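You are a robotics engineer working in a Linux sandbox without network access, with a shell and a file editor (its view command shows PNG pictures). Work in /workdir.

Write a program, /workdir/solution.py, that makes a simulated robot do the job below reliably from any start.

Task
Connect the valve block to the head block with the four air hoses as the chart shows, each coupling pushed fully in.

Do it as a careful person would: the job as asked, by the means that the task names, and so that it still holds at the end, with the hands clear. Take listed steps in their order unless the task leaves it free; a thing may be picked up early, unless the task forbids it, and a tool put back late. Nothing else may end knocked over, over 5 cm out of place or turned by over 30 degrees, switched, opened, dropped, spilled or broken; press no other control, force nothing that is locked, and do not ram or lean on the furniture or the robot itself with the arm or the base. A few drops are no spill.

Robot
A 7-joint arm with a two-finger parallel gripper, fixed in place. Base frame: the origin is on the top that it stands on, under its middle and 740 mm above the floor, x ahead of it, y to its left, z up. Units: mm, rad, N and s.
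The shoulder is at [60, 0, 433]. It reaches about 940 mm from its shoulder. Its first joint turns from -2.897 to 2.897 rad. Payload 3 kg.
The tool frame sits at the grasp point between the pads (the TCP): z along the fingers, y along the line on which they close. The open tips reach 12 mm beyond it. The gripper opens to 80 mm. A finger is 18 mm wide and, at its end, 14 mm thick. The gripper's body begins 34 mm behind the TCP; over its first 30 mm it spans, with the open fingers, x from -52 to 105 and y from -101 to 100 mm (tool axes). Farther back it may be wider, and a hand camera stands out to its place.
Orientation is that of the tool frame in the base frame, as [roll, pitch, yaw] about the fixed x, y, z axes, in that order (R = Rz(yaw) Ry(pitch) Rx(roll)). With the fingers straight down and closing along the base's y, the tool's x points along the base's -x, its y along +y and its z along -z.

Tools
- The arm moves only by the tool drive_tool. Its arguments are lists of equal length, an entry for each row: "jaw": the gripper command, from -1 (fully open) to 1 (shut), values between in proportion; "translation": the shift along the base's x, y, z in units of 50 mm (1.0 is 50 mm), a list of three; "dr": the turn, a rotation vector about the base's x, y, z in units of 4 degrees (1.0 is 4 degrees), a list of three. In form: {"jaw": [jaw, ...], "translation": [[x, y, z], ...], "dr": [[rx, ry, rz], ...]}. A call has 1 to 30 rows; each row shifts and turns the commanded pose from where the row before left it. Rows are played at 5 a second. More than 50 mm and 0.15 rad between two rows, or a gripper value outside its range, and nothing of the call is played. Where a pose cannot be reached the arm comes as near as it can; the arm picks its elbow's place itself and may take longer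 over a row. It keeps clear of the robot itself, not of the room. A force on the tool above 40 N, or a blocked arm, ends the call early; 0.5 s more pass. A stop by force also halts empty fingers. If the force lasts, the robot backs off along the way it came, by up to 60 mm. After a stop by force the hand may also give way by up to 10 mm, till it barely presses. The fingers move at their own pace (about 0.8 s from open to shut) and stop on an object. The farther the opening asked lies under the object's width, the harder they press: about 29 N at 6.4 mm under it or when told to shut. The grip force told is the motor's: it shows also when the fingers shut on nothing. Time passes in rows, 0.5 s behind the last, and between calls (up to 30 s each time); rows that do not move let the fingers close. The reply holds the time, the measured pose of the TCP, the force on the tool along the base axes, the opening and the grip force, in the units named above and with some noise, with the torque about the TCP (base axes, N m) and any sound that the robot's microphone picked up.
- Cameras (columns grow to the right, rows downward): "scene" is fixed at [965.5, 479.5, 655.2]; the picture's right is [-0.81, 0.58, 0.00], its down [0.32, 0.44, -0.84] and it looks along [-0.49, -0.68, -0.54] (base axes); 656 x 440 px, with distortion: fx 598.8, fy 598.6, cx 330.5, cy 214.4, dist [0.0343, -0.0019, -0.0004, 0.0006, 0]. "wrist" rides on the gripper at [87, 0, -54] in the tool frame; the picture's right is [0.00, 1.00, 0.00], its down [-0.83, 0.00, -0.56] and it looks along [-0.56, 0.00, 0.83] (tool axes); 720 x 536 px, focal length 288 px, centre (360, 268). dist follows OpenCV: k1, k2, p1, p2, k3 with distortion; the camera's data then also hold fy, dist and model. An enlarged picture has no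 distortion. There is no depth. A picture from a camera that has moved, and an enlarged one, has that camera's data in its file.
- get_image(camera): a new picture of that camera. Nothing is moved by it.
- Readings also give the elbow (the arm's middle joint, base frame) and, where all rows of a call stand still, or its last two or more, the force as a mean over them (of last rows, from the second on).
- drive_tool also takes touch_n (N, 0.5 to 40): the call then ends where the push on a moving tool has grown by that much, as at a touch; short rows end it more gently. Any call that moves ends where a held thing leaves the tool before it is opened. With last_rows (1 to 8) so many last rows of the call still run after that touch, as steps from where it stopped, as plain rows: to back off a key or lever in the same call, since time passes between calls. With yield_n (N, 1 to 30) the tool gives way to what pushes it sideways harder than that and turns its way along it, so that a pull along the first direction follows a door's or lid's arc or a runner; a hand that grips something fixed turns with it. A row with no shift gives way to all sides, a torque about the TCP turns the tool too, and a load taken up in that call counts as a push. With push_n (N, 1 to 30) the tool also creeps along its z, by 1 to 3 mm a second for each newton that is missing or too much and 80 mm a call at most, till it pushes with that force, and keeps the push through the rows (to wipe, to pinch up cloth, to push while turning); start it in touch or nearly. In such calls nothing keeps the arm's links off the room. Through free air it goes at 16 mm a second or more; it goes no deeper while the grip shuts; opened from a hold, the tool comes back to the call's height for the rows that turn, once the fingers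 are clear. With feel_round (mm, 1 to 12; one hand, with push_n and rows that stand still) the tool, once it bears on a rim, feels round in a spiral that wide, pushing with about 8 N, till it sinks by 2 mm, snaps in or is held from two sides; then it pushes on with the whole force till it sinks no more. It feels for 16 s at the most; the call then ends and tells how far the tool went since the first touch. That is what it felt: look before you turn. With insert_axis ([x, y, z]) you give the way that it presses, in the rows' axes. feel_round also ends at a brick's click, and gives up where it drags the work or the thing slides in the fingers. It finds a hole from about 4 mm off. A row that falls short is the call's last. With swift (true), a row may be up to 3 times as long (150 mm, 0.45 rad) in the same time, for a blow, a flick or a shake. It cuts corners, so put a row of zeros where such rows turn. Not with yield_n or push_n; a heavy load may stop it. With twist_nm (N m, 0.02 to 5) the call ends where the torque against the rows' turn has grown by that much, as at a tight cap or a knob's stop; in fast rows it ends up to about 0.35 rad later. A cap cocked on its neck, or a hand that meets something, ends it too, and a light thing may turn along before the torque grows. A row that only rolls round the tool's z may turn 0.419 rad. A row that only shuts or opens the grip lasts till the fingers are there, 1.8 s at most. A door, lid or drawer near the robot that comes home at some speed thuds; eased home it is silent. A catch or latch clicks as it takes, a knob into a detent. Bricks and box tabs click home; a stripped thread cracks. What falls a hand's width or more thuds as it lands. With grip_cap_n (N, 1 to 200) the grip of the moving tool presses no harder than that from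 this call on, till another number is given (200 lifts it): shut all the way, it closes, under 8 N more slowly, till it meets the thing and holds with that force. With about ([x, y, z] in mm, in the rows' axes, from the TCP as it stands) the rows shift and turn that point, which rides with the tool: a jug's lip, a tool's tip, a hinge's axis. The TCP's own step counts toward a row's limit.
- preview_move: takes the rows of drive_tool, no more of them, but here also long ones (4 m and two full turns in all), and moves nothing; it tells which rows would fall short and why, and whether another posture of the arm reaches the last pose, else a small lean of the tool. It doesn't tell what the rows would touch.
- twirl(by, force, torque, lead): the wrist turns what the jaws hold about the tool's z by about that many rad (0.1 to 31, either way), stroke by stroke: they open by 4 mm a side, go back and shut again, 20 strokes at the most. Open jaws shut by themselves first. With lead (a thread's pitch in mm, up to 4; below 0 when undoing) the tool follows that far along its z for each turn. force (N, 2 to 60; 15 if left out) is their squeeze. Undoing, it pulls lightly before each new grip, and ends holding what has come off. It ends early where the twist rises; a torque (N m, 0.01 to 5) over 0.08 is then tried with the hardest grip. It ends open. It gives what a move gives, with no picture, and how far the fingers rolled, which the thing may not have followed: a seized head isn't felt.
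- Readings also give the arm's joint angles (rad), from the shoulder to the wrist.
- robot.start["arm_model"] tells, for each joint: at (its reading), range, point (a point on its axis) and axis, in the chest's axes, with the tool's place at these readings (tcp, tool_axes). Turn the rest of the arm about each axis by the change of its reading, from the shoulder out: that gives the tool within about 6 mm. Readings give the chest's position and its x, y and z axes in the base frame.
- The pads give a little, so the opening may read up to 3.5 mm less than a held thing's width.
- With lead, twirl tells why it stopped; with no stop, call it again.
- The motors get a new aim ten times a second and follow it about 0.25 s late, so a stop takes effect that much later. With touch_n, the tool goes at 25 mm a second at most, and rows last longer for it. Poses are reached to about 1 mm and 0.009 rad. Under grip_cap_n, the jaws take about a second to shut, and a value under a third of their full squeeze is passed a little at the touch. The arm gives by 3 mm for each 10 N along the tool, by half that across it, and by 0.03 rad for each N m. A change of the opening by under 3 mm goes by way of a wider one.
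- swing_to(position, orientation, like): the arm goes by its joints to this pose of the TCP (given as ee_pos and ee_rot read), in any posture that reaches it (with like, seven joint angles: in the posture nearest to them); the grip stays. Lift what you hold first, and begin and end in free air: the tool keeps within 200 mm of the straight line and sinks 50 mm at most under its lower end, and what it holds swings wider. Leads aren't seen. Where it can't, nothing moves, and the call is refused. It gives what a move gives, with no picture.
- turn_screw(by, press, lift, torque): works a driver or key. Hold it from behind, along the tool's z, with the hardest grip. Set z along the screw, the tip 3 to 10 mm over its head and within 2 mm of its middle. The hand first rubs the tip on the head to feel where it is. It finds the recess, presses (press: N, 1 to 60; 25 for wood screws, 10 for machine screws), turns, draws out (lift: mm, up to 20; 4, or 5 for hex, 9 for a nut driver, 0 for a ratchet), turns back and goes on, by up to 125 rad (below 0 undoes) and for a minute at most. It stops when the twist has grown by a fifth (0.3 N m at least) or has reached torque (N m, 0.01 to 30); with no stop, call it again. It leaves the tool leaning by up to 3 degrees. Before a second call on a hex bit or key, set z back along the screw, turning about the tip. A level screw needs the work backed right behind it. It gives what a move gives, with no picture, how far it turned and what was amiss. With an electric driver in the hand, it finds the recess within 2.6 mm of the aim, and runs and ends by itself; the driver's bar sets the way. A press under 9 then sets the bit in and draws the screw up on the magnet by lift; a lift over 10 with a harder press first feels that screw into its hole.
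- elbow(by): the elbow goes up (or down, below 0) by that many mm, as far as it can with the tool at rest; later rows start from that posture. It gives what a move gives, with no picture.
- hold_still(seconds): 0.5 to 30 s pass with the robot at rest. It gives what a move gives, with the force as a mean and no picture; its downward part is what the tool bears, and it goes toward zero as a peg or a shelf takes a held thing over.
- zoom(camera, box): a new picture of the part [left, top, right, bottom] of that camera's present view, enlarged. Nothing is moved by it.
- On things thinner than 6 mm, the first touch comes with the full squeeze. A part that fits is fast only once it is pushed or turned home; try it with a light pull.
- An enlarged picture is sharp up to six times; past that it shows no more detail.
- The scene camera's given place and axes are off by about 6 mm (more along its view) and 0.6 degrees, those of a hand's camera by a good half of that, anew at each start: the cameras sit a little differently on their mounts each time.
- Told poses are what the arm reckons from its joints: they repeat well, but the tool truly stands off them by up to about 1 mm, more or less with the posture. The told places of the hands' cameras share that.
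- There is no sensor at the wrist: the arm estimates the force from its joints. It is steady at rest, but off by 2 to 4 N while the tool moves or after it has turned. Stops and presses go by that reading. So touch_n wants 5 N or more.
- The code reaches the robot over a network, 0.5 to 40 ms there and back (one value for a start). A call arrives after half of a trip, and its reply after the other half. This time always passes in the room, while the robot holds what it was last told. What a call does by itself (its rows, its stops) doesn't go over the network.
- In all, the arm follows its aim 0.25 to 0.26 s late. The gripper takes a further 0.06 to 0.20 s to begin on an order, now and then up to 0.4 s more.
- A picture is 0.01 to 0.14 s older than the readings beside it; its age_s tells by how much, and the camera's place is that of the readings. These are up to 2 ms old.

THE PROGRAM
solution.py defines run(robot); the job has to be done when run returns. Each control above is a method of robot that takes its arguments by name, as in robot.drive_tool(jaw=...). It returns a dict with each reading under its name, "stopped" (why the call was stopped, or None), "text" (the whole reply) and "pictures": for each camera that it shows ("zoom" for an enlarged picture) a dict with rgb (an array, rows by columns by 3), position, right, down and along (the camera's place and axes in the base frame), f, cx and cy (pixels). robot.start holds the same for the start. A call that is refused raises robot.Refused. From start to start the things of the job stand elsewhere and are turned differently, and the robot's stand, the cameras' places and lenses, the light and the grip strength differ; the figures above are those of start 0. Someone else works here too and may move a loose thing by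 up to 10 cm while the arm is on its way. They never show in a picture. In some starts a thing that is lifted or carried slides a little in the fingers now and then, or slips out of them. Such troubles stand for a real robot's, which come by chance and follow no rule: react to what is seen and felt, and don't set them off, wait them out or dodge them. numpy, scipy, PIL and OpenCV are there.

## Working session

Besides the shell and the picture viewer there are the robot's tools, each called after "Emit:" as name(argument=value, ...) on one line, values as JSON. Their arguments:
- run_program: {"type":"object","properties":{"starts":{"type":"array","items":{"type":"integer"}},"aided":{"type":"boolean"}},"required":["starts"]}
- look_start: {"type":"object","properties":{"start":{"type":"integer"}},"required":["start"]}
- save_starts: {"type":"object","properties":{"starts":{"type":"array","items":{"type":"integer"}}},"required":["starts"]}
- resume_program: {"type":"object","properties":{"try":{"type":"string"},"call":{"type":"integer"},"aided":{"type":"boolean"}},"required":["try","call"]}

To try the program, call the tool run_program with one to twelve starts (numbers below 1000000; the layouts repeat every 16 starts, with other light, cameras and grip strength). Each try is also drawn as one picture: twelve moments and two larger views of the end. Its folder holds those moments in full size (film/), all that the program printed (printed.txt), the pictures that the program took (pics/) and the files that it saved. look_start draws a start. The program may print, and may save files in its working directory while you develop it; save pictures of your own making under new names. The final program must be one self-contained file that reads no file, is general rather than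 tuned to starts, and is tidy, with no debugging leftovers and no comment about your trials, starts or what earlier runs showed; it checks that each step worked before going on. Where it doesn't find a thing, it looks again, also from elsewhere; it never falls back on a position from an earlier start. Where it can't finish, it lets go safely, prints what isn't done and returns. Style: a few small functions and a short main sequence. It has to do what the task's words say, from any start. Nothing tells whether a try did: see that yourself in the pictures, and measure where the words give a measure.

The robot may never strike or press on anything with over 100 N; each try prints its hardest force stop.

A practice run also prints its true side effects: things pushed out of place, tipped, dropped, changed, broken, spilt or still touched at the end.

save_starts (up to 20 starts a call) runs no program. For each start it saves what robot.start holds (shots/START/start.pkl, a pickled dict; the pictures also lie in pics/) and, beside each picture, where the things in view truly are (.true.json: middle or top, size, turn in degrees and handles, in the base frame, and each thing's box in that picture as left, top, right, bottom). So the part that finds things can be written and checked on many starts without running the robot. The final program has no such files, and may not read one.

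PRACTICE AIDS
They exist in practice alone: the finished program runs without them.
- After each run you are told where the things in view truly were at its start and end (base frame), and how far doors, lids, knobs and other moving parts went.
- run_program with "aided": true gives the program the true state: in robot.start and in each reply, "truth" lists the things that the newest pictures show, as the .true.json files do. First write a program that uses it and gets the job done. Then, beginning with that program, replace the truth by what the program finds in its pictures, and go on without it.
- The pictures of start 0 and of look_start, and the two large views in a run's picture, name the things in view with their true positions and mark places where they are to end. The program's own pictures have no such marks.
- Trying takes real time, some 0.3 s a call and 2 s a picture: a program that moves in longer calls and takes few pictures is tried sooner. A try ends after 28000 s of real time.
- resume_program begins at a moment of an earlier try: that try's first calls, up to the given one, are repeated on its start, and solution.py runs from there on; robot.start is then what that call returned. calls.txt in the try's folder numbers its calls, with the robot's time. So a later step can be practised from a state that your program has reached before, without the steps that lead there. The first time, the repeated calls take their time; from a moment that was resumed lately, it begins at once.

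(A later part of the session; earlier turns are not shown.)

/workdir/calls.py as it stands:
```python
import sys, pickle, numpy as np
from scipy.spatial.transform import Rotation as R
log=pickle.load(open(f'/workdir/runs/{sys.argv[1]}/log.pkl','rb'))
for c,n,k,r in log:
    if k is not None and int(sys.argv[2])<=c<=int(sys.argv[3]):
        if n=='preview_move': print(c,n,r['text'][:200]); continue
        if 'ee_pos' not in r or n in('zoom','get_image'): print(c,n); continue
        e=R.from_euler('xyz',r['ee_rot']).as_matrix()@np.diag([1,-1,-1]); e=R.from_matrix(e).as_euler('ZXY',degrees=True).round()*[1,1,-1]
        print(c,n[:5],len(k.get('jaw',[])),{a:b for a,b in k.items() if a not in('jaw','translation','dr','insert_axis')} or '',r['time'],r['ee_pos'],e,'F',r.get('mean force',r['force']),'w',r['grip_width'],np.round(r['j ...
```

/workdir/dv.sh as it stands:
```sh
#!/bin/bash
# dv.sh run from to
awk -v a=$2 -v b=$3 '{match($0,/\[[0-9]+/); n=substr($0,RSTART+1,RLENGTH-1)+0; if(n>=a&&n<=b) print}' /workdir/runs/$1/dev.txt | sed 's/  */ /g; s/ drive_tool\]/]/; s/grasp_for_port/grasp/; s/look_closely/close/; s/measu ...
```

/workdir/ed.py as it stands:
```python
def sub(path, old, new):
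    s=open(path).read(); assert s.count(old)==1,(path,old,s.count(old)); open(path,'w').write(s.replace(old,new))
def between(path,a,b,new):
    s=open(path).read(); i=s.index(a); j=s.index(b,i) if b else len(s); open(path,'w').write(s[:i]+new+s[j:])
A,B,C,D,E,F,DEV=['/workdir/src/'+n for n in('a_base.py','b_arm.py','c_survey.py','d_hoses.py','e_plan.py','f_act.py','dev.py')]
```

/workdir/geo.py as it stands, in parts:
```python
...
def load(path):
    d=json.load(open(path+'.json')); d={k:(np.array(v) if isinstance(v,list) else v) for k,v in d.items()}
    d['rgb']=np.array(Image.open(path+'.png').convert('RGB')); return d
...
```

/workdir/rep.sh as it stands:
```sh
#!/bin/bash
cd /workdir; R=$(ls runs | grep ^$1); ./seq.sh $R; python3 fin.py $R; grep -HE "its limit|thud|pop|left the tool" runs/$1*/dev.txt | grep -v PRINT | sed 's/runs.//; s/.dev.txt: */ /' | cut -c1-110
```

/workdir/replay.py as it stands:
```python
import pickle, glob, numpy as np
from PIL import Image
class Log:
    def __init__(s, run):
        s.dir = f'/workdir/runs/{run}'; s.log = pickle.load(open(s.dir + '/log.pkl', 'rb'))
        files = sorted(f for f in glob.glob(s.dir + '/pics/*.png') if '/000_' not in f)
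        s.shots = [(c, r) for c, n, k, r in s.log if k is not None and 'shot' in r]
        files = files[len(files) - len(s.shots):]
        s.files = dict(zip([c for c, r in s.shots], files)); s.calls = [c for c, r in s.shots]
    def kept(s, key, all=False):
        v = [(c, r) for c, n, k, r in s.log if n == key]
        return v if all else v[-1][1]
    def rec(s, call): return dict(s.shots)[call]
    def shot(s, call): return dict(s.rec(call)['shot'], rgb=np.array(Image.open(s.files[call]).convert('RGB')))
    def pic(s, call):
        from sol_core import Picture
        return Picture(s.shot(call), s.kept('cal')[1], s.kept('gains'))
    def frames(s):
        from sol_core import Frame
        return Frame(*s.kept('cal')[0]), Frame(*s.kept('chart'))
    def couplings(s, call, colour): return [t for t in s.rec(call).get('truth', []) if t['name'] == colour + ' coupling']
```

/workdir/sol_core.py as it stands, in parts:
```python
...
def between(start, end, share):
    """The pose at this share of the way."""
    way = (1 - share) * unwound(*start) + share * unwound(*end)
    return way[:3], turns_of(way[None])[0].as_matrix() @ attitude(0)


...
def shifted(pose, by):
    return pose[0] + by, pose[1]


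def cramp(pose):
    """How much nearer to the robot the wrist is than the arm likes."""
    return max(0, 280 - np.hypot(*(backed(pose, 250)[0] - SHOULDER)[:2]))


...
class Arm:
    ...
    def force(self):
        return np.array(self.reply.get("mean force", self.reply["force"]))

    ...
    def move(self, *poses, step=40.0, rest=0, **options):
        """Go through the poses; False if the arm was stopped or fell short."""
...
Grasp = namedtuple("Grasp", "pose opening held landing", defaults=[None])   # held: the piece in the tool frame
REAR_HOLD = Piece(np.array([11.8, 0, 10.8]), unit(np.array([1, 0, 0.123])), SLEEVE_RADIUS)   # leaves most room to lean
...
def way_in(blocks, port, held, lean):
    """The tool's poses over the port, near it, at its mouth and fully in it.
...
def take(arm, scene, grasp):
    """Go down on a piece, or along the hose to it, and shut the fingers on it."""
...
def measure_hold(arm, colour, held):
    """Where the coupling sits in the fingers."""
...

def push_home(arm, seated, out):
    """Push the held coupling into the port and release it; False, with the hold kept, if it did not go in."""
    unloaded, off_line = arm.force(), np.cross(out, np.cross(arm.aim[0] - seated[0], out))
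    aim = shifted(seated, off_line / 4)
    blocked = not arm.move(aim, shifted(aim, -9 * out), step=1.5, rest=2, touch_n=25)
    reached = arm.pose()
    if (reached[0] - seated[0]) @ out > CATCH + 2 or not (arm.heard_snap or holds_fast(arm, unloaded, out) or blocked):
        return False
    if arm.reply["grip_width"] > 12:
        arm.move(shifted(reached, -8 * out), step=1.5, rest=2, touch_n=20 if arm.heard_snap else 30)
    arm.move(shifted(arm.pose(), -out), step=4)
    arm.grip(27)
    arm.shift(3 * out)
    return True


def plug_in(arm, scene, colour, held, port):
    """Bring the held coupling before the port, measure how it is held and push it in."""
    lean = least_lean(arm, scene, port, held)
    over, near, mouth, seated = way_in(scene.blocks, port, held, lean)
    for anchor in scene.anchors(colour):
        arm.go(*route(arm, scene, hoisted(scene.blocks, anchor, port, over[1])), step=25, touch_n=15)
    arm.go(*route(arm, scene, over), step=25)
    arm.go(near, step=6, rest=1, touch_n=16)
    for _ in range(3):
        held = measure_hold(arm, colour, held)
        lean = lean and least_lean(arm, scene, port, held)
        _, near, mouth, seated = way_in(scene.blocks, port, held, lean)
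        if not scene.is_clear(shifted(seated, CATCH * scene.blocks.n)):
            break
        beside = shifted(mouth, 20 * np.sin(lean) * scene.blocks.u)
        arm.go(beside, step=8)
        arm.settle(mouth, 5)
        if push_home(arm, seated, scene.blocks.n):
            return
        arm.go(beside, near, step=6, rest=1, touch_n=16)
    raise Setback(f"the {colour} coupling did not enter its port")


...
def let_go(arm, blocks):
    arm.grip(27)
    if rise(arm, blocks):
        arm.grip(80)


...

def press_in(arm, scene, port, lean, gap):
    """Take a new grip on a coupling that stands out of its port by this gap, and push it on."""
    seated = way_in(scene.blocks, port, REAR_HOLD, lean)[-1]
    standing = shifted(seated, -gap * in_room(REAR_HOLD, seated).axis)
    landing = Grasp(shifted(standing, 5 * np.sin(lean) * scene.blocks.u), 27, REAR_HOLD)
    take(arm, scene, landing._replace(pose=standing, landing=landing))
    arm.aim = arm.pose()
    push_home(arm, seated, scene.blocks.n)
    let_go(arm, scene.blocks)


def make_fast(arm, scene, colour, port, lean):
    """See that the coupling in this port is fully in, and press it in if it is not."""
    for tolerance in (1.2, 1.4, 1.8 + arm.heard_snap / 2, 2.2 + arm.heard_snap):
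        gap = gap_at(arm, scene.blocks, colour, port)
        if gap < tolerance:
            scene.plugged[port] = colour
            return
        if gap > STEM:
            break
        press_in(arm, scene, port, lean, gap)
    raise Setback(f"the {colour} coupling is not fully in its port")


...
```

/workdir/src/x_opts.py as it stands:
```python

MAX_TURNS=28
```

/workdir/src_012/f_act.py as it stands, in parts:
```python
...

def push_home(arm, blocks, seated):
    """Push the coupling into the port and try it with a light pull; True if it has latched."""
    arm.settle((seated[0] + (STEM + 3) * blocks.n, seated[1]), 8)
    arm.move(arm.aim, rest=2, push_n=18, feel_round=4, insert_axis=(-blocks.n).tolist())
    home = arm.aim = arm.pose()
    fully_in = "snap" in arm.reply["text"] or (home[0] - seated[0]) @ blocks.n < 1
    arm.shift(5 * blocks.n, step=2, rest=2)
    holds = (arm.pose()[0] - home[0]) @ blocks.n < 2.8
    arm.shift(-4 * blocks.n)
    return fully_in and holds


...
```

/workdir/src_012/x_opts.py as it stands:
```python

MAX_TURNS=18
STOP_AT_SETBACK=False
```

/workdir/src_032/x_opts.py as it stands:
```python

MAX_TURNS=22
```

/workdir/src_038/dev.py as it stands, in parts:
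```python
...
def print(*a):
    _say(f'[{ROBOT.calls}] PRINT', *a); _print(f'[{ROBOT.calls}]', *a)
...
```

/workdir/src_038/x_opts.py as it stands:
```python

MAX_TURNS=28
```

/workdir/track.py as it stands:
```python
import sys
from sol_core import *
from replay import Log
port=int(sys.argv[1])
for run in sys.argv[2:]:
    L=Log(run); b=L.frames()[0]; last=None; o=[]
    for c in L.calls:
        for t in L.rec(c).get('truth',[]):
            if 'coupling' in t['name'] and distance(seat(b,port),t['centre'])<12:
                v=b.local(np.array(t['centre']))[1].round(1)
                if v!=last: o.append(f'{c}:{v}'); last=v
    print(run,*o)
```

Emit:
run_program(starts=[109,141,157,173,189,125], aided=true)

```text
start 109: the program ran to its end; ended at 1092 s after 799 calls; force stops 0; side effects: none; picture: runs/040_start109/film.png
truly, at the start (base frame, mm): red hose middle [490.0, -168.0, 4.0]; red coupling middle [758.0, -160.0, 8.0], turned 94.0 degrees; red coupling middle [223.0, -146.0, 8.0], turned 80.0 degrees; blue hose middle [355.0, -258.0, 4.0]; blue coupling middle [589.0, -265.0, 8.0], turned 88.0 degrees; blue coupling middle [121.0, -249.0, 8.0], turned 88.0 degrees; yellow hose middle [495.0, -18.0, 4.0]; yellow coupling middle [743.0, -30.0, 8.0], turned 87.0 degrees; yellow coupling middle [246.0, -6.0, 8.0], turned 87.0 degrees; green hose middle [304.0, -197.0, 4.0]; green coupling middle [517.0, -218.0, 8.0], turned 84.0 degrees; green coupling middle [91.0, -173.0, 8.0], turned 85.0 degrees; hose chart middle [423.0, -418.0, 133.0], turned -179.0 degrees
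truly, at the end (base frame, mm): red hose middle [406.0, 61.0, 13.0]; red coupling middle [572.0, -53.0, 26.0], turned 0.0 degrees; red coupling middle [236.0, -53.0, 26.0], turned 179.0 degrees; blue hose middle [428.0, 65.0, 27.0]; blue coupling middle [524.0, -53.0, 26.0], turned 0.0 degrees; blue coupling middle [332.0, -53.0, 26.0], turned 180.0 degrees; yellow hose middle [339.0, 48.0, 18.0]; yellow coupling middle [476.0, -53.0, 26.0], turned 175.0 degrees; yellow coupling middle [188.0, -53.0, 26.0], turned 1.0 degrees; green hose middle [364.0, 57.0, 17.0]; green coupling middle [428.0, -53.0, 26.0], turned 0.0 degrees; green coupling middle [284.0, -53.0, 26.0], turned -180.0 degrees; hose chart middle [423.0, -418.0, 133.0], turned -179.0 degrees
[116] Trying again: a pose is out of reach
[214] Trying again: the fingers did not get hold
[237] Trying again: the fingers did not get hold
[259] Trying again: the fingers did not get hold
[398] Trying again: a pose is out of reach
[623] Trying again: stopped in row 3: the held thing left the tool; the commanded pose is now the measured one
[799] All four hoses are connected.

start 141: the program ran to its end; ended at 665 s after 467 calls; force stops 0; side effects: none; picture: runs/040_start141/film.png
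truly, at the start (base frame, mm): red hose middle [490.0, -168.0, 4.0]; red coupling middle [758.0, -160.0, 8.0], turned 94.0 degrees; red coupling middle [223.0, -146.0, 8.0], turned 80.0 degrees; blue hose middle [355.0, -258.0, 4.0]; blue coupling middle [589.0, -265.0, 8.0], turned 88.0 degrees; blue coupling middle [121.0, -249.0, 8.0], turned 88.0 degrees; yellow hose middle [495.0, -18.0, 4.0]; yellow coupling middle [743.0, -30.0, 8.0], turned 87.0 degrees; yellow coupling middle [246.0, -6.0, 8.0], turned 87.0 degrees; green hose middle [304.0, -197.0, 4.0]; green coupling middle [517.0, -218.0, 8.0], turned 84.0 degrees; green coupling middle [91.0, -173.0, 8.0], turned 85.0 degrees
truly, at the end (base frame, mm): red hose middle [405.0, 62.0, 13.0]; red coupling middle [572.0, -53.0, 26.0], turned 1.0 degrees; red coupling middle [236.0, -53.0, 26.0], turned 180.0 degrees; blue hose middle [426.0, 65.0, 18.0]; blue coupling middle [524.0, -53.0, 26.0], turned 0.0 degrees; blue coupling middle [332.0, -53.0, 26.0], turned -180.0 degrees; yellow hose middle [333.0, 58.0, 13.0]; yellow coupling middle [476.0, -53.0, 26.0], turned 0.0 degrees; yellow coupling middle [188.0, -53.0, 26.0], turned 180.0 degrees; green hose middle [358.0, 58.0, 18.0]; green coupling middle [428.0, -53.0, 26.0], turned 0.0 degrees; green coupling middle [284.0, -53.0, 26.0], turned -180.0 degrees; hose chart middle [423.0, -418.0, 133.0], turned -179.0 degrees
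[467] All four hoses are connected.

start 157: the program ran to its end; ended at 669 s after 468 calls; force stops 0; side effects: none; picture: runs/040_start157/film.png
truly, at the start (base frame, mm): red hose middle [490.0, -168.0, 4.0]; red coupling middle [758.0, -160.0, 8.0], turned 94.0 degrees; red coupling middle [223.0, -146.0, 8.0], turned 80.0 degrees; blue hose middle [355.0, -258.0, 4.0]; blue coupling middle [589.0, -265.0, 8.0], turned 88.0 degrees; blue coupling middle [121.0, -249.0, 8.0], turned 88.0 degrees; yellow hose middle [495.0, -18.0, 4.0]; yellow coupling middle [743.0, -30.0, 8.0], turned 87.0 degrees; yellow coupling middle [246.0, -6.0, 8.0], turned 87.0 degrees; green hose middle [304.0, -197.0, 4.0]; green coupling middle [517.0, -218.0, 8.0], turned 84.0 degrees; green coupling middle [91.0, -173.0, 8.0], turned 85.0 degrees
truly, at the end (base frame, mm): red hose middle [404.0, 62.0, 13.0]; red coupling middle [572.0, -53.0, 26.0], turned 1.0 degrees; red coupling middle [236.0, -53.0, 26.0], turned 180.0 degrees; blue hose middle [426.0, 65.0, 17.0]; blue coupling middle [524.0, -53.0, 26.0], turned 0.0 degrees; blue coupling middle [332.0, -53.0, 26.0], turned -180.0 degrees; yellow hose middle [334.0, 58.0, 12.0]; yellow coupling middle [476.0, -53.0, 26.0], turned 1.0 degrees; yellow coupling middle [188.0, -53.0, 26.0], turned 180.0 degrees; green hose middle [358.0, 58.0, 18.0]; green coupling middle [428.0, -53.0, 26.0], turned 0.0 degrees; green coupling middle [284.0, -53.0, 26.0], turned -180.0 degrees; hose chart middle [423.0, -418.0, 133.0], turned -179.0 degrees
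[468] All four hoses are connected.

start 173: the program ran to its end; ended at 659 s after 459 calls; force stops 1, the hardest at 40 N; side effects: none; picture: runs/040_start173/film.png
truly, at the start (base frame, mm): red hose middle [490.0, -168.0, 4.0]; red coupling middle [758.0, -160.0, 8.0], turned 94.0 degrees; red coupling middle [223.0, -146.0, 8.0], turned 80.0 degrees; blue hose middle [355.0, -258.0, 4.0]; blue coupling middle [589.0, -265.0, 8.0], turned 88.0 degrees; blue coupling middle [121.0, -249.0, 8.0], turned 88.0 degrees; yellow hose middle [495.0, -18.0, 4.0]; yellow coupling middle [743.0, -30.0, 8.0], turned 87.0 degrees; yellow coupling middle [246.0, -6.0, 8.0], turned 87.0 degrees; green hose middle [304.0, -197.0, 4.0]; green coupling middle [517.0, -218.0, 8.0], turned 84.0 degrees; green coupling middle [91.0, -173.0, 8.0], turned 85.0 degrees; hose chart middle [423.0, -418.0, 133.0], turned -179.0 degrees; pack of hose clips middle [-15.0, -500.0, 20.0], turned 174.0 degrees
truly, at the end (base frame, mm): red hose middle [404.0, 62.0, 13.0]; red coupling middle [572.0, -53.0, 26.0], turned 0.0 degrees; red coupling middle [236.0, -53.0, 26.0], turned 180.0 degrees; blue hose middle [427.0, 65.0, 15.0]; blue coupling middle [524.0, -53.0, 26.0], turned 0.0 degrees; blue coupling middle [332.0, -53.0, 26.0], turned -180.0 degrees; yellow hose middle [335.0, 59.0, 13.0]; yellow coupling middle [476.0, -53.0, 26.0], turned 0.0 degrees; yellow coupling middle [188.0, -52.0, 26.0], turned 179.0 degrees; green hose middle [357.0, 58.0, 20.0]; green coupling middle [428.0, -53.0, 26.0], turned 0.0 degrees; green coupling middle [284.0, -53.0, 26.0], turned -180.0 degrees; hose chart middle [423.0, -418.0, 133.0], turned -179.0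 degrees
[459] All four hoses are connected.

start 189: the program ran to its end; ended at 683 s after 482 calls; force stops 0; side effects: none; picture: runs/040_start189/film.png
truly, at the start (base frame, mm): red hose middle [490.0, -168.0, 4.0]; red coupling middle [758.0, -160.0, 8.0], turned 94.0 degrees; red coupling middle [223.0, -146.0, 8.0], turned 80.0 degrees; blue hose middle [355.0, -258.0, 4.0]; blue coupling middle [589.0, -265.0, 8.0], turned 88.0 degrees; yellow hose middle [495.0, -18.0, 4.0]; yellow coupling middle [743.0, -30.0, 8.0], turned 87.0 degrees; yellow coupling middle [246.0, -6.0, 8.0], turned 87.0 degrees; green hose middle [304.0, -197.0, 4.0]; green coupling middle [517.0, -218.0, 8.0], turned 84.0 degrees; green coupling middle [91.0, -173.0, 8.0], turned 85.0 degrees; hose chart middle [423.0, -418.0, 133.0], turned -179.0 degrees
truly, at the end (base frame, mm): red hose middle [404.0, 62.0, 14.0]; red coupling middle [572.0, -53.0, 26.0], turned 0.0 degrees; red coupling middle [236.0, -53.0, 26.0], turned 179.0 degrees; blue hose middle [425.0, 65.0, 18.0]; blue coupling middle [524.0, -53.0, 26.0], turned 0.0 degrees; blue coupling middle [332.0, -53.0, 26.0], turned -180.0 degrees; yellow hose middle [334.0, 58.0, 13.0]; yellow coupling middle [476.0, -53.0, 26.0], turned 0.0 degrees; yellow coupling middle [188.0, -53.0, 26.0], turned 179.0 degrees; green hose middle [359.0, 58.0, 18.0]; green coupling middle [428.0, -53.0, 26.0], turned 0.0 degrees; green coupling middle [284.0, -53.0, 26.0], turned -180.0 degrees; hose chart middle [423.0, -418.0, 133.0], turned -179.0 degrees
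[482] All four hoses are connected.

start 125: the program ran to its end; ended at 795 s after 581 calls; force stops 0; side effects: none; picture: runs/040_start125/film.png
truly, at the start (base frame, mm): red hose middle [490.0, -168.0, 4.0]; red coupling middle [758.0, -160.0, 8.0], turned 94.0 degrees; red coupling middle [223.0, -146.0, 8.0], turned 80.0 degrees; blue hose middle [355.0, -258.0, 4.0]; blue coupling middle [589.0, -265.0, 8.0], turned 88.0 degrees; yellow hose middle [495.0, -18.0, 4.0]; yellow coupling middle [743.0, -30.0, 8.0], turned 87.0 degrees; yellow coupling middle [246.0, -6.0, 8.0], turned 87.0 degrees; green hose middle [304.0, -197.0, 4.0]; green coupling middle [517.0, -218.0, 8.0], turned 84.0 degrees
truly, at the end (base frame, mm): red hose middle [403.0, 62.0, 14.0]; red coupling middle [572.0, -53.0, 26.0], turned 1.0 degrees; red coupling middle [236.0, -53.0, 26.0], turned 179.0 degrees; blue hose middle [426.0, 65.0, 18.0]; blue coupling middle [524.0, -53.0, 26.0], turned 0.0 degrees; blue coupling middle [332.0, -53.0, 26.0], turned -180.0 degrees; yellow hose middle [332.0, 58.0, 16.0]; yellow coupling middle [476.0, -53.0, 26.0], turned 180.0 degrees; green hose middle [357.0, 58.0, 18.0]; green coupling middle [428.0, -53.0, 26.0], turned 0.0 degrees; green coupling middle [284.0, -53.0, 26.0], turned -180.0 degrees; hose chart middle [423.0, -418.0, 133.0], turned -179.0 degrees
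[118] Trying again: a pose is out of reach
[444] Trying again: stopped in row 5: the held thing left the tool; the commanded pose is now the measured one
[581] All four hoses are connected.
```

```bash
cd /workdir && ./rep.sh 040; python3 track.py 7 $(ls runs | grep ^040); for s in 109 125 189; do ./dv.sh 040_start$s 70 135 130; echo; done; python3 calls.py 040_start109 88 113 | grep -v preview | cut -c1-150
```

```text
040_start109: F@95 <y7@116 out of reach> F@177 F@207 <y7@214 not get hold> F@230 <y7@237 not get hold> F@252 <y7@259 not get hold> y2 Cy@317 F@380 <y7@398 out of reach> y7 Cr@475 r6 r0 Cg@585 <g5@623 the measured one> g5 g3 b4 b1 All four hoses are connected.
040_start125: F@96 <y7@118 out of reach> F@186 y7 y2 Cr@260 r6 r0 Cg@367 g5 <g3@444 the measured one> g3 b4 b1 All four hoses are connected.
040_start141: y7 y2 Cr@172 r6 r0 Cg@276 g5 g3 b4 b1 All four hoses are connected.
040_start157: F@102 y7 y2 Cr@171 r6 r0 Cg@278 g5 g3 b4 b1 All four hoses are connected.
040_start173: y7 y2 Cr@158 r6 r0 Cg@267 b4 b1 g5 g3 All four hoses are connected.
040_start189: F@105 y7 y2 Cr@176 r6 r0 Cg@286 g5 g3 b4 b1 All four hoses are connected.
040_start109 r35.2 b34.8 y34.5 g34.2 b33.6 g33.3 r33.0 y32.7
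040_start125 r32.2 b32.2 y32.2 g32.2 b32.2 g32.3 r32.3 y32.3
040_start141 r32.5 b32.6 y32.6 g32.7 b32.9 g33.0 r33.0 y33.1
040_start157 r34.2 b34.1 y33.9 g33.8 b33.6 g33.4 r33.3 y33.2
040_start173 r35.0 b35.1 y35.1 g35.2 b35.3 g35.4 r35.5 y36.5
040_start189 r33.7 b33.6 y33.5 g33.3 b33.1 g32.9 r32.8 y32.7
040_start109 [623 drive_tool] stopped in row 3: the held thing left the tool
040_start125 [444 drive_tool] stopped in row 5: the held thing left the tool
040_start173 [94 drive_tool] heard: snap; stopped in row 19: the force on the tool passed its limit at 40 N (t
040_start109 207:36.7 221:37.7 243:38.7 265:39.7 464:32.7
040_start125 186:35.3 203:32.3
040_start141 103:34.1 120:33.1
040_start157 102:35.2 118:33.2
040_start173 103:36.5
040_start189 105:36.7 122:32.7
[72] least_lean: 7 41
[76] hold: [13.9 12. ] 7.1 truth [14.3 -0.5 13.5] tilt 83
[87] least_lean: 7 41
[95] push_home: FAILED
[97] hold: [13.6 11.8] 8.0 truth [14.6 -0.4 13.4] tilt 81
[108] least_lean: 7 41
[116] PRINT Trying again: a pose is out of reach
[132] over: r -156,-56,9 h168 p4, 381,-72,8 h3 p-0 | y -137,78,9 h171 p4, 330,-49,12 h333 p-8 | g 136,-128,8 h354 p0, -289,-83,10 
[133] grasp: yellow 7 [11.8 9.9] 2.8 open 34

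[73] least_lean: 7 41
[77] hold: [13.4 12. ] 7.5 truth [16. 0.3 12.5] tilt 87
[88] least_lean: 7 41
[96] push_home: FAILED
[98] hold: [13.3 12.7] 9.0 truth [15.4 0. 12.3] tilt 80
[110] least_lean: 7 42
[118] PRINT Trying again: a pose is out of reach
[133] over: r 380,-74,10 h3 p-0, -156,-60,9 h171 p0 | y -137,76,9 h171 p4, 336,-52,8 h333 p-0 | g 136,-131,9 h354 p0, -292,-87,8 h
[134] grasp: yellow 7 [11.8 9.9] 2.8 open 34

[75] least_lean: 7 41
[79] hold: [12.7 12.4] 6.9 truth [14.3 0.5 12.7] tilt 86
[91] least_lean: 7 42
 [95] stopped in row 15: touch
 [97] stopped in row 9: touch
[105] gap_at: y7 3.75 FAILED
 [113] heard: snap; stopped in row 10: touch
 [114] stopped in row 5: touch
[122] gap_at: y7 0.25
[133] over: r -157,-60,8 h171 p0, 382,-73,9 h6 p4 | y 215,115,8 h345 p-0 | g 137,-130,8 h354 p0, -290,-87,8 h174 p0 | b 209,-179,8
[134] grasp: yellow 2 [5. 6.1] -0.0 open 27

88 drive 5  75.5 [212.8, -22.8, 40.6] [-91. -41.  -4.] F [0.2, 2.5, 1.1] w 14.4 
89 drive 4  76.8 [201.8, -23.6, 40.2] [-91. -41.  -4.] F [0.6, 1.1, -0.1] w 14.4 
90 drive 2  77.7 [201.8, -23.5, 40.2] [-91. -41.  -4.] F [0.4, 1.3, -0.1] w 14.4 
91 drive 2  78.6 [201.8, -23.6, 40.2] [-91. -41.  -4.] F [0.6, 1.3, -0.1] w 14.4 
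92 drive 18 {'touch_n': 25} 82.8 [201.4, -30.3, 41.3] [-91. -41.  -5.] F [-0.49, 10.49, -0.31] w 14.4 
93 drive 8  84.9 [205.2, -15.0, 45.1] [-91. -41.  -9.] F [-1.85, -1.87, -1.29] w 14.4 
94 drive 4  86.2 [205.1, -13.6, 45.0] [-91. -41.  -9.] F [-1.72, -1.73, -1.19] w 14.4 
95 drive 4  87.6 [205.3, -11.1, 44.9] [-91. -41.  -9.] F [-1.87, -1.4, 0.37] w 14.4 
96 drive 10 {'touch_n': 16} 90.2 [227.3, 13.4, 70.2] [-91. -41.  -4.] F [1.8, 0.5, -2.5] w 14.4 
97 zoom
109 drive 5  93.8 [217.1, -10.0, 43.8] [-90. -41.  -9.] F [2.2, -1.1, -2.0] w 14.4 
110 drive 4  95.1 [204.9, -10.0, 43.6] [-90. -41.  -9.] F [1.8, 0.0, -0.7] w 14.4 
111 drive 2 {'touch_n': 15} 98.1 [244.4, -10.1, 90.5] [-90. -41.  -9.] F [-1.5, 1.5, -2.1] w 14.4 
113 drive 30  104.7 [579.3, -89.3, 498.6] [165.  -0.   7.] F [-1.97, 6.64, -2.9] w 14.4 
```

```bash
cd /workdir && python3 - <<'EOF'
import pickle,numpy as np
for run,cs in(('040_start109',(89,92,93)),('040_start125',(93,))):
    log=pickle.load(open(f'runs/{run}/log.pkl','rb'))
    for c,n,k,r in log:
        if k is not None and c in cs: print(c,repr(r['text']),r['stopped'],(np.array(k['translation']).sum(0)*50).round(1),np.array(k['dr']).sum(0).round(2)*4); print()
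EOF
python3 calls.py 040_start109 165 265 | grep -v -E "preview|get_im" | cut -c1-130 | head -60
```

```text
89 "time: 76.8\nee_pos: [201.8, -23.6, 40.2]\nee_rot: [2.421, 0.059, -1.634]\nforce: [0.6, 1.1, -0.1]\nwrist_torque: [-0.1, 0.03, 0.05]\ngrip_width: 14.4\ngrip_force: 26.2\njoint angles: [-0.024, 0.613, -0.061, 2.829, 0.15, 0.428, -1.78]\nelbow: [309.0, -11.0, 644.1]\njoints allow a turn about the tool's z of: [4.538, -2.618]\nchest position: [0.1, -0.1, 432.9]\nchest axes: [[1.0, 0.0, 0.0], [0.0, 1.0, 0.0], [0.0, 0.0, 1.0]]" None [-13.1   0.1   0. ] [0. 0. 0.]

92 "time: 82.8\nee_pos: [201.4, -30.3, 41.3]\nee_rot: [2.421, 0.063, -1.636]\nforce: [-0.5, 10.3, -0.2]\nmean force: [-0.49, 10.49, -0.31]\nwrist_torque: [0.07, 0.2, -0.09]\ngrip_width: 14.4\ngrip_force: 25.6\njoint angles: [-0.033, 0.609, -0.077, 2.829, 0.14, 0.433, -1.792]\nelbow: [307.8, -15.0, 645.0]\njoints allow a turn about the tool's z of: [4.538, -2.618]\nchest position: [0.1, -0.1, 432.9]\nchest axes: [[1.0, 0.0, 0.0], [0.0, 1.0, 0.0], [0.0, 0.0, 1.0]]" None [ -4.1 -22.3  -3. ] [-3.44 -0.16  3.28]

93 "time: 84.9\nee_pos: [205.2, -15.0, 45.1]\nee_rot: [2.415, 0.122, -1.693]\nforce: [-1.8, -2.0, -1.2]\nmean force: [-1.85, -1.87, -1.29]\nwrist_torque: [0.07, -0.11, -0.23]\ngrip_width: 14.4\ngrip_force: 26.0\njoint angles: [-0.127, 0.59, 0.003, 2.826, 0.197, 0.464, -1.831]\nelbow: [303.2, -30.9, 649.8]\njoints allow a turn about the tool's z of: [4.538, -2.618]\nchest position: [0.1, -0.1, 432.9]\nchest axes: [[1.0, 0.0, 0.0], [0.0, 1.0, 0.0], [0.0, 0.0, 1.0]]" None [ 3.7 17.6  4.1] [ 3.68  0.16 -3.4 ]

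93 "time: 84.1\nee_pos: [200.7, -29.8, 40.8]\nee_rot: [2.421, 0.07, -1.607]\nforce: [-0.6, 13.5, 1.0]\nmean force: [-0.53, 13.61, 0.96]\nwrist_torque: [0.09, -0.14, -0.05]\ngrip_width: 14.3\ngrip_force: 31.9\njoint angles: [-0.003, 0.613, -0.089, 2.829, 0.154, 0.431, -1.82]\nelbow: [308.9, -8.0, 643.9]\njoints allow a turn about the tool's z of: [4.538, -2.618]\nchest position: [-0.1, 0.1, 433.0]\nchest axes: [[1.0, 0.0, 0.0], [0.0, 1.0, 0.0], [0.0, 0.0, 1.0]]" None [ -4.2 -23.6  -2.9] [-3.76  0.16  2.96]

170 drive 5  166.2 [213.1, -23.7, 40.1] [-90. -41.  -5.] F [0.3, -0.4, 2.6] w 14.4 
171 drive 4  167.5 [202.2, -23.3, 40.2] [-90. -41.  -5.] F [2.4, -0.8, 0.8] w 14.4 
172 drive 2  168.4 [202.2, -23.3, 40.2] [-90. -41.  -5.] F [2.3, -0.9, 0.8] w 14.4 
173 drive 2  169.3 [202.2, -23.3, 40.2] [-90. -41.  -5.] F [2.1, -0.8, 1.0] w 14.4 
174 drive 18 {'touch_n': 25} 175.8 [199.1, -33.4, 39.3] [-90. -41.  -3.] F [-0.04, 20.17, -0.44] w 14.4 
175 drive 7  177.7 [200.7, -25.4, 40.5] [-90. -41.  -6.] F [-0.6, 0.01, -1.26] w 14.4 
176 drive 4  179.1 [201.3, -24.5, 40.7] [-90. -41.  -6.] F [-0.79, -0.29, -0.61] w 14.4 
177 drive 4  180.4 [201.3, -24.5, 40.7] [-90. -41.  -6.] F [-0.8, -0.68, -0.39] w 14.4 
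178 drive 11 {'touch_n': 16} 183.2 [223.7, 4.2, 67.4] [-90. -41.  -3.] F [-0.2, 0.5, -1.0] w 14.4 
179 zoom
191 drive 5  186.9 [213.9, -20.7, 42.0] [-90. -41.  -7.] F [1.7, 1.9, 0.0] w 14.4 
192 drive 4  188.2 [202.1, -21.3, 41.9] [-90. -41.  -7.] F [1.4, 1.7, 0.5] w 14.4 
193 drive 2  188.9 [201.6, -22.0, 41.7] [-90. -41.  -7.] F [0.6, 1.2, -0.5] w 14.4 
194 drive 2  189.7 [201.7, -21.6, 41.7] [-90. -41.  -7.] F [0.0, 0.5, -0.8] w 14.4 
195 drive 21 {'touch_n': 25} 194.1 [197.7, -38.9, 37.8] [-90. -41.  -1.] F [-0.6, 3.5, -1.1] w 14.4 
196 drive 4  195.4 [197.9, -38.9, 36.9] [-90. -41.   1.] F [-2.14, -3.93, 0.02] w 14.4 
197 drive 4  196.8 [197.9, -38.9, 36.9] [-90. -41.   1.] F [-2.48, -3.77, 0.2] w 14.4 
198 drive 4  198.1 [197.9, -38.9, 36.9] [-90. -41.   1.] F [-2.57, -3.71, 0.16] w 14.4 
199 drive 12 {'touch_n': 30} 201.0 [197.3, -41.3, 37.8] [-88. -41.  -1.] F [3.45, 26.45, -2.58] w 14.4 
200 drive 2  202.0 [197.3, -41.3, 37.6] [-89. -41.  -1.] F [4.6, 14.6, -3.4] w 14.4 
201 drive 1  203.3 [197.3, -41.3, 37.6] [-89. -41.  -1.] F [3.0, 1.65, 0.0] w 26.6 
202 drive 1  204.1 [197.3, -42.3, 37.5] [-88. -41.  -1.] F [0.9, 3.0, 0.2] w 26.6 
203 drive 1  204.8 [197.2, -42.4, 37.5] [-88. -41.  -1.] F [0.4, 3.15, -0.5] w 26.6 
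204 drive 2 {'touch_n': 15} 208.1 [242.0, -42.7, 90.4] [-89. -41.  -1.] F [-1.4, -1.1, -0.3] w 26.6 
205 drive 1  209.4 [241.9, -42.6, 90.3] [-89. -41.  -1.] F [-0.71, -0.87, 0.09] w 80.2 
206 drive 8  211.5 [365.2, 1.2, 134.3] [-91.   0.  30.] F [-1.3, -1.4, 1.1] w 80.2 
209 drive 10  214.8 [360.6, -52.6, 119.1] [-91. -41.   0.] F [-0.9, -1.3, 0.8] w 26.6 
210 drive 7  216.7 [235.1, -38.0, 77.2] [-91. -41.   1.] F [0.6, -2.5, 0.5] w 26.6 
211 drive 2  217.6 [235.8, -34.5, 77.1] [-90. -41.   0.] F [0.1, -3.0, 0.3] w 26.6 
212 drive 10 {'touch_n': 12} 220.3 [200.4, -33.1, 36.6] [-91. -41.   0.] F [0.5, 1.0, -0.2] w 26.6 
213 drive 1 {'touch_n': 12} 221.1 [199.0, -33.2, 36.5] [-91. -41.   0.] F [-0.2, 0.1, 0.6] w 26.6 
214 drive 1  222.2 [200.1, -32.6, 37.6] [-91. -41.   0.] F [0.37, 1.51, 2.28] w 0.0 
215 drive 1  224.2 [200.8, -32.5, 38.2] [-91. -41.   0.] F [-1.07, 0.65, -0.86] w 27.0 
216 drive 2 {'touch_n': 15} 227.6 [245.9, -33.2, 90.7] [-91. -41.   0.] F [0.8, -1.2, 0.6] w 27.0 
217 drive 1  229.1 [246.0, -33.2, 90.5] [-91. -41.   0.] F [0.97, -0.86, 0.59] w 80.2 
218 drive 6  231.0 [362.2, -54.6, 170.8] [-91. -41.   0.] F [2.2, 1.2, 0.6] w 80.2 
219 swing 0 {'position': [551.9078882473902, -12.927560697490264, 330.0], 'like': [-0.026274402275541925, 0.3, 0.0, 2.1, 0.0, 1.0,
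220 drive 2  235.5 [551.6, -13.4, 329.8] [-90.  -0.  25.] F [0.0, 1.2, 0.7] w 80.2 
222 drive 6  237.2 [372.3, -37.1, 329.6] [-90.  -0.  25.] F [1.6, -0.4, 2.9] w 80.2 
224 drive 4  238.6 [420.1, -133.0, 330.4] [-90.  -0.  25.] F [0.7, 0.8, 0.4] w 80.2 
226 drive 5  240.3 [510.9, -132.4, 330.0] [-91.  -0.  48.] F [-0.3, 1.5, 1.3] w 80.2 
228 drive 7  244.3 [508.0, -88.5, 169.7] [-90.   0.   0.] F [0.3, -0.7, 0.8] w 80.2 
229 drive 6  246.4 [363.5, 3.8, 134.6] [-90.   0.  30.] F [1.9, -0.2, 2.0] w 80.2 
232 drive 10  249.4 [359.3, -47.6, 118.4] [-90. -41.  -0.] F [0.4, 0.0, 1.1] w 26.6 
233 drive 7  251.3 [233.4, -33.8, 77.5] [-90. -41.  -0.] F [1.6, -0.4, 1.9] w 26.6 
234 drive 2  252.3 [235.5, -32.8, 77.5] [-91. -41.   0.] F [0.9, 0.0, 1.7] w 26.6 
235 drive 10 {'touch_n': 12} 255.0 [199.9, -32.8, 35.0] [-90. -41.  -0.] F [0.9, 0.3, 0.3] w 26.6 
236 drive 1 {'touch_n': 12} 255.7 [198.5, -32.9, 34.9] [-90. -41.  -0.] F [-0.5, -0.4, -1.9] w 26.6 
237 drive 1  256.6 [199.9, -32.2, 36.2] [-90. -41.   0.] F [-1.02, 0.48, 0.61] w 0.0 
238 drive 1  258.6 [200.3, -32.3, 36.7] [-90. -41.  -0.] F [-0.63, -0.04, -1.15] w 27.0 
239 drive 2 {'touch_n': 15} 262.0 [245.2, -33.2, 90.0] [-90. -41.  -0.] F [-0.6, 0.4, 1.0] w 27.0 
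240 drive 1  263.4 [245.5, -33.0, 89.7] [-90. -41.  -0.] F [-0.29, -0.15, 1.02] w 80.2 
241 drive 6  265.1 [362.1, -54.0, 169.1] [-90. -41.  -0.] F [1.2, -0.4, -0.2] w 80.2 
242 drive 8  267.2 [567.2, 32.5, 329.8] [-90.   0.  25.] F [-0.9, 0.2, 0.6] w 80.2 
244 drive 7  269.2 [367.0, 14.6, 329.1] [-90.   0.  25.] F [0.8, 2.0, 0.6] w 80.2 
246 drive 5  270.8 [436.5, -88.0, 329.7] [-90.  -0.  25.] F [-1.5, 0.4, 1.5] w 80.2 
248 drive 5  272.3 [526.8, -87.0, 329.4] [-90.   0.  48.] F [-2.6, 1.4, 0.6] w 80.2 
250 drive 7  276.5 [511.5, -87.6, 169.1] [-90.  -0.  -0.] F [0.2, 0.7, 1.7] w 80.2 
251 drive 6  278.7 [366.2, 4.1, 134.2] [-90.   0.  30.] F [0.1, 0.3, 0.8] w 80.2 
254 drive 10  281.9 [363.6, -44.9, 118.1] [-90. -41.  -0.] F [-0.9, 0.2, 1.7] w 27.4 
```

```bash
cd /workdir && python3 - <<'EOF'
from ed import *
between(F,'def push_home(','    if (reached[0] - seated[0])','''def push_home(arm, blocks, seated):
    """Push the held coupling into the port and release it; False, with the hold kept, if it did not go in."""
    unloaded, out = arm.force(), blocks.n
    blocked = not arm.move(*stairs(arm.aim, seated, blocks.u), shifted(seated, -9 * out), step=1.5, rest=2, touch_n=25)
    reached = arm.pose()
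    arm.aim = shifted(reached, (arm.aim[0] - reached[0]) @ out * out)
''')
sub(F,'push_home(arm, seated, scene.blocks.n):','push_home(arm, scene.blocks, seated):')
between(F,'def press_in(','def make_fast(','''def press_in(arm, scene, port, lean, gap):
    """Take a new grip on a coupling that stands out of its port by this gap, and push it on."""
    pose = way_in(scene.blocks, port, REAR_HOLD, lean)[-1]
    landing = Grasp(shifted(pose, 5 * np.sin(lean) * scene.blocks.u), 27, REAR_HOLD)
    take(arm, scene, landing._replace(pose=pose, landing=landing))
    arm.aim = arm.pose()
    push_home(arm, scene.blocks, shifted(pose, -gap * scene.blocks.n))
    let_go(arm, scene.blocks)


''')
sub(F,'''        held = measure_hold(arm, colour, held)
''','''        held, arm.aim = measure_hold(arm, colour, held), arm.pose()
''')
sub(B,'''def cramp(pose):''','''def stairs(start, end, aside):
    """Poses that lead ahead and aside by turns, so that the tool gets on even where it cannot go aside."""
    way = [between(start, end, share) for share in np.linspace(0, 1, 5)]
    for last, pose in zip(way, way[1:]):
        yield from (shifted(pose, (last[0] - pose[0]) @ aside * aside), pose)


def cramp(pose):''')
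EOF
./build.sh src/x_opts.py; sed -n '/^def push_home/,/^def rise/p' sol_core.py
```

```text
def push_home(arm, blocks, seated):
    """Push the held coupling into the port and release it; False, with the hold kept, if it did not go in."""
    unloaded, out = arm.force(), blocks.n
    blocked = not arm.move(*stairs(arm.aim, seated, blocks.u), shifted(seated, -9 * out), step=1.5, rest=2, touch_n=25)
    reached = arm.pose()
    arm.aim = shifted(reached, (arm.aim[0] - reached[0]) @ out * out)
    if (reached[0] - seated[0]) @ out > CATCH + 2 or not (arm.heard_snap or holds_fast(arm, unloaded, out) or blocked):
        return False
    if arm.reply["grip_width"] > 12:
        arm.move(shifted(reached, -8 * out), step=1.5, rest=2, touch_n=20 if arm.heard_snap else 30)
    arm.move(shifted(arm.pose(), -out), step=4)
    arm.grip(27)
    arm.shift(3 * out)
    return True


def plug_in(arm, scene, colour, held, port):
    """Bring the held coupling before the port, measure how it is held and push it in."""
    lean = least_lean(arm, scene, port, held)
    over, near, mouth, seated = way_in(scene.blocks, port, held, lean)
    for anchor in scene.anchors(colour):
        arm.go(*route(arm, scene, hoisted(scene.blocks, anchor, port, over[1])), step=25, touch_n=15)
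    arm.go(*route(arm, scene, over), step=25)
    arm.go(near, step=6, rest=1, touch_n=16)
    for _ in range(3):
        held, arm.aim = measure_hold(arm, colour, held), arm.pose()
        lean = lean and least_lean(arm, scene, port, held)
        _, near, mouth, seated = way_in(scene.blocks, port, held, lean)
        if not scene.is_clear(shifted(seated, CATCH * scene.blocks.n)):
            break
        beside = shifted(mouth, 20 * np.sin(lean) * scene.blocks.u)
        arm.go(beside, step=8)
        arm.settle(mouth, 5)
        if push_home(arm, scene.blocks, seated):
            return
        arm.go(beside, near, step=6, rest=1, touch_n=16)
    raise Setback(f"the {colour} coupling did not enter its port")


def rise(arm, blocks):
```

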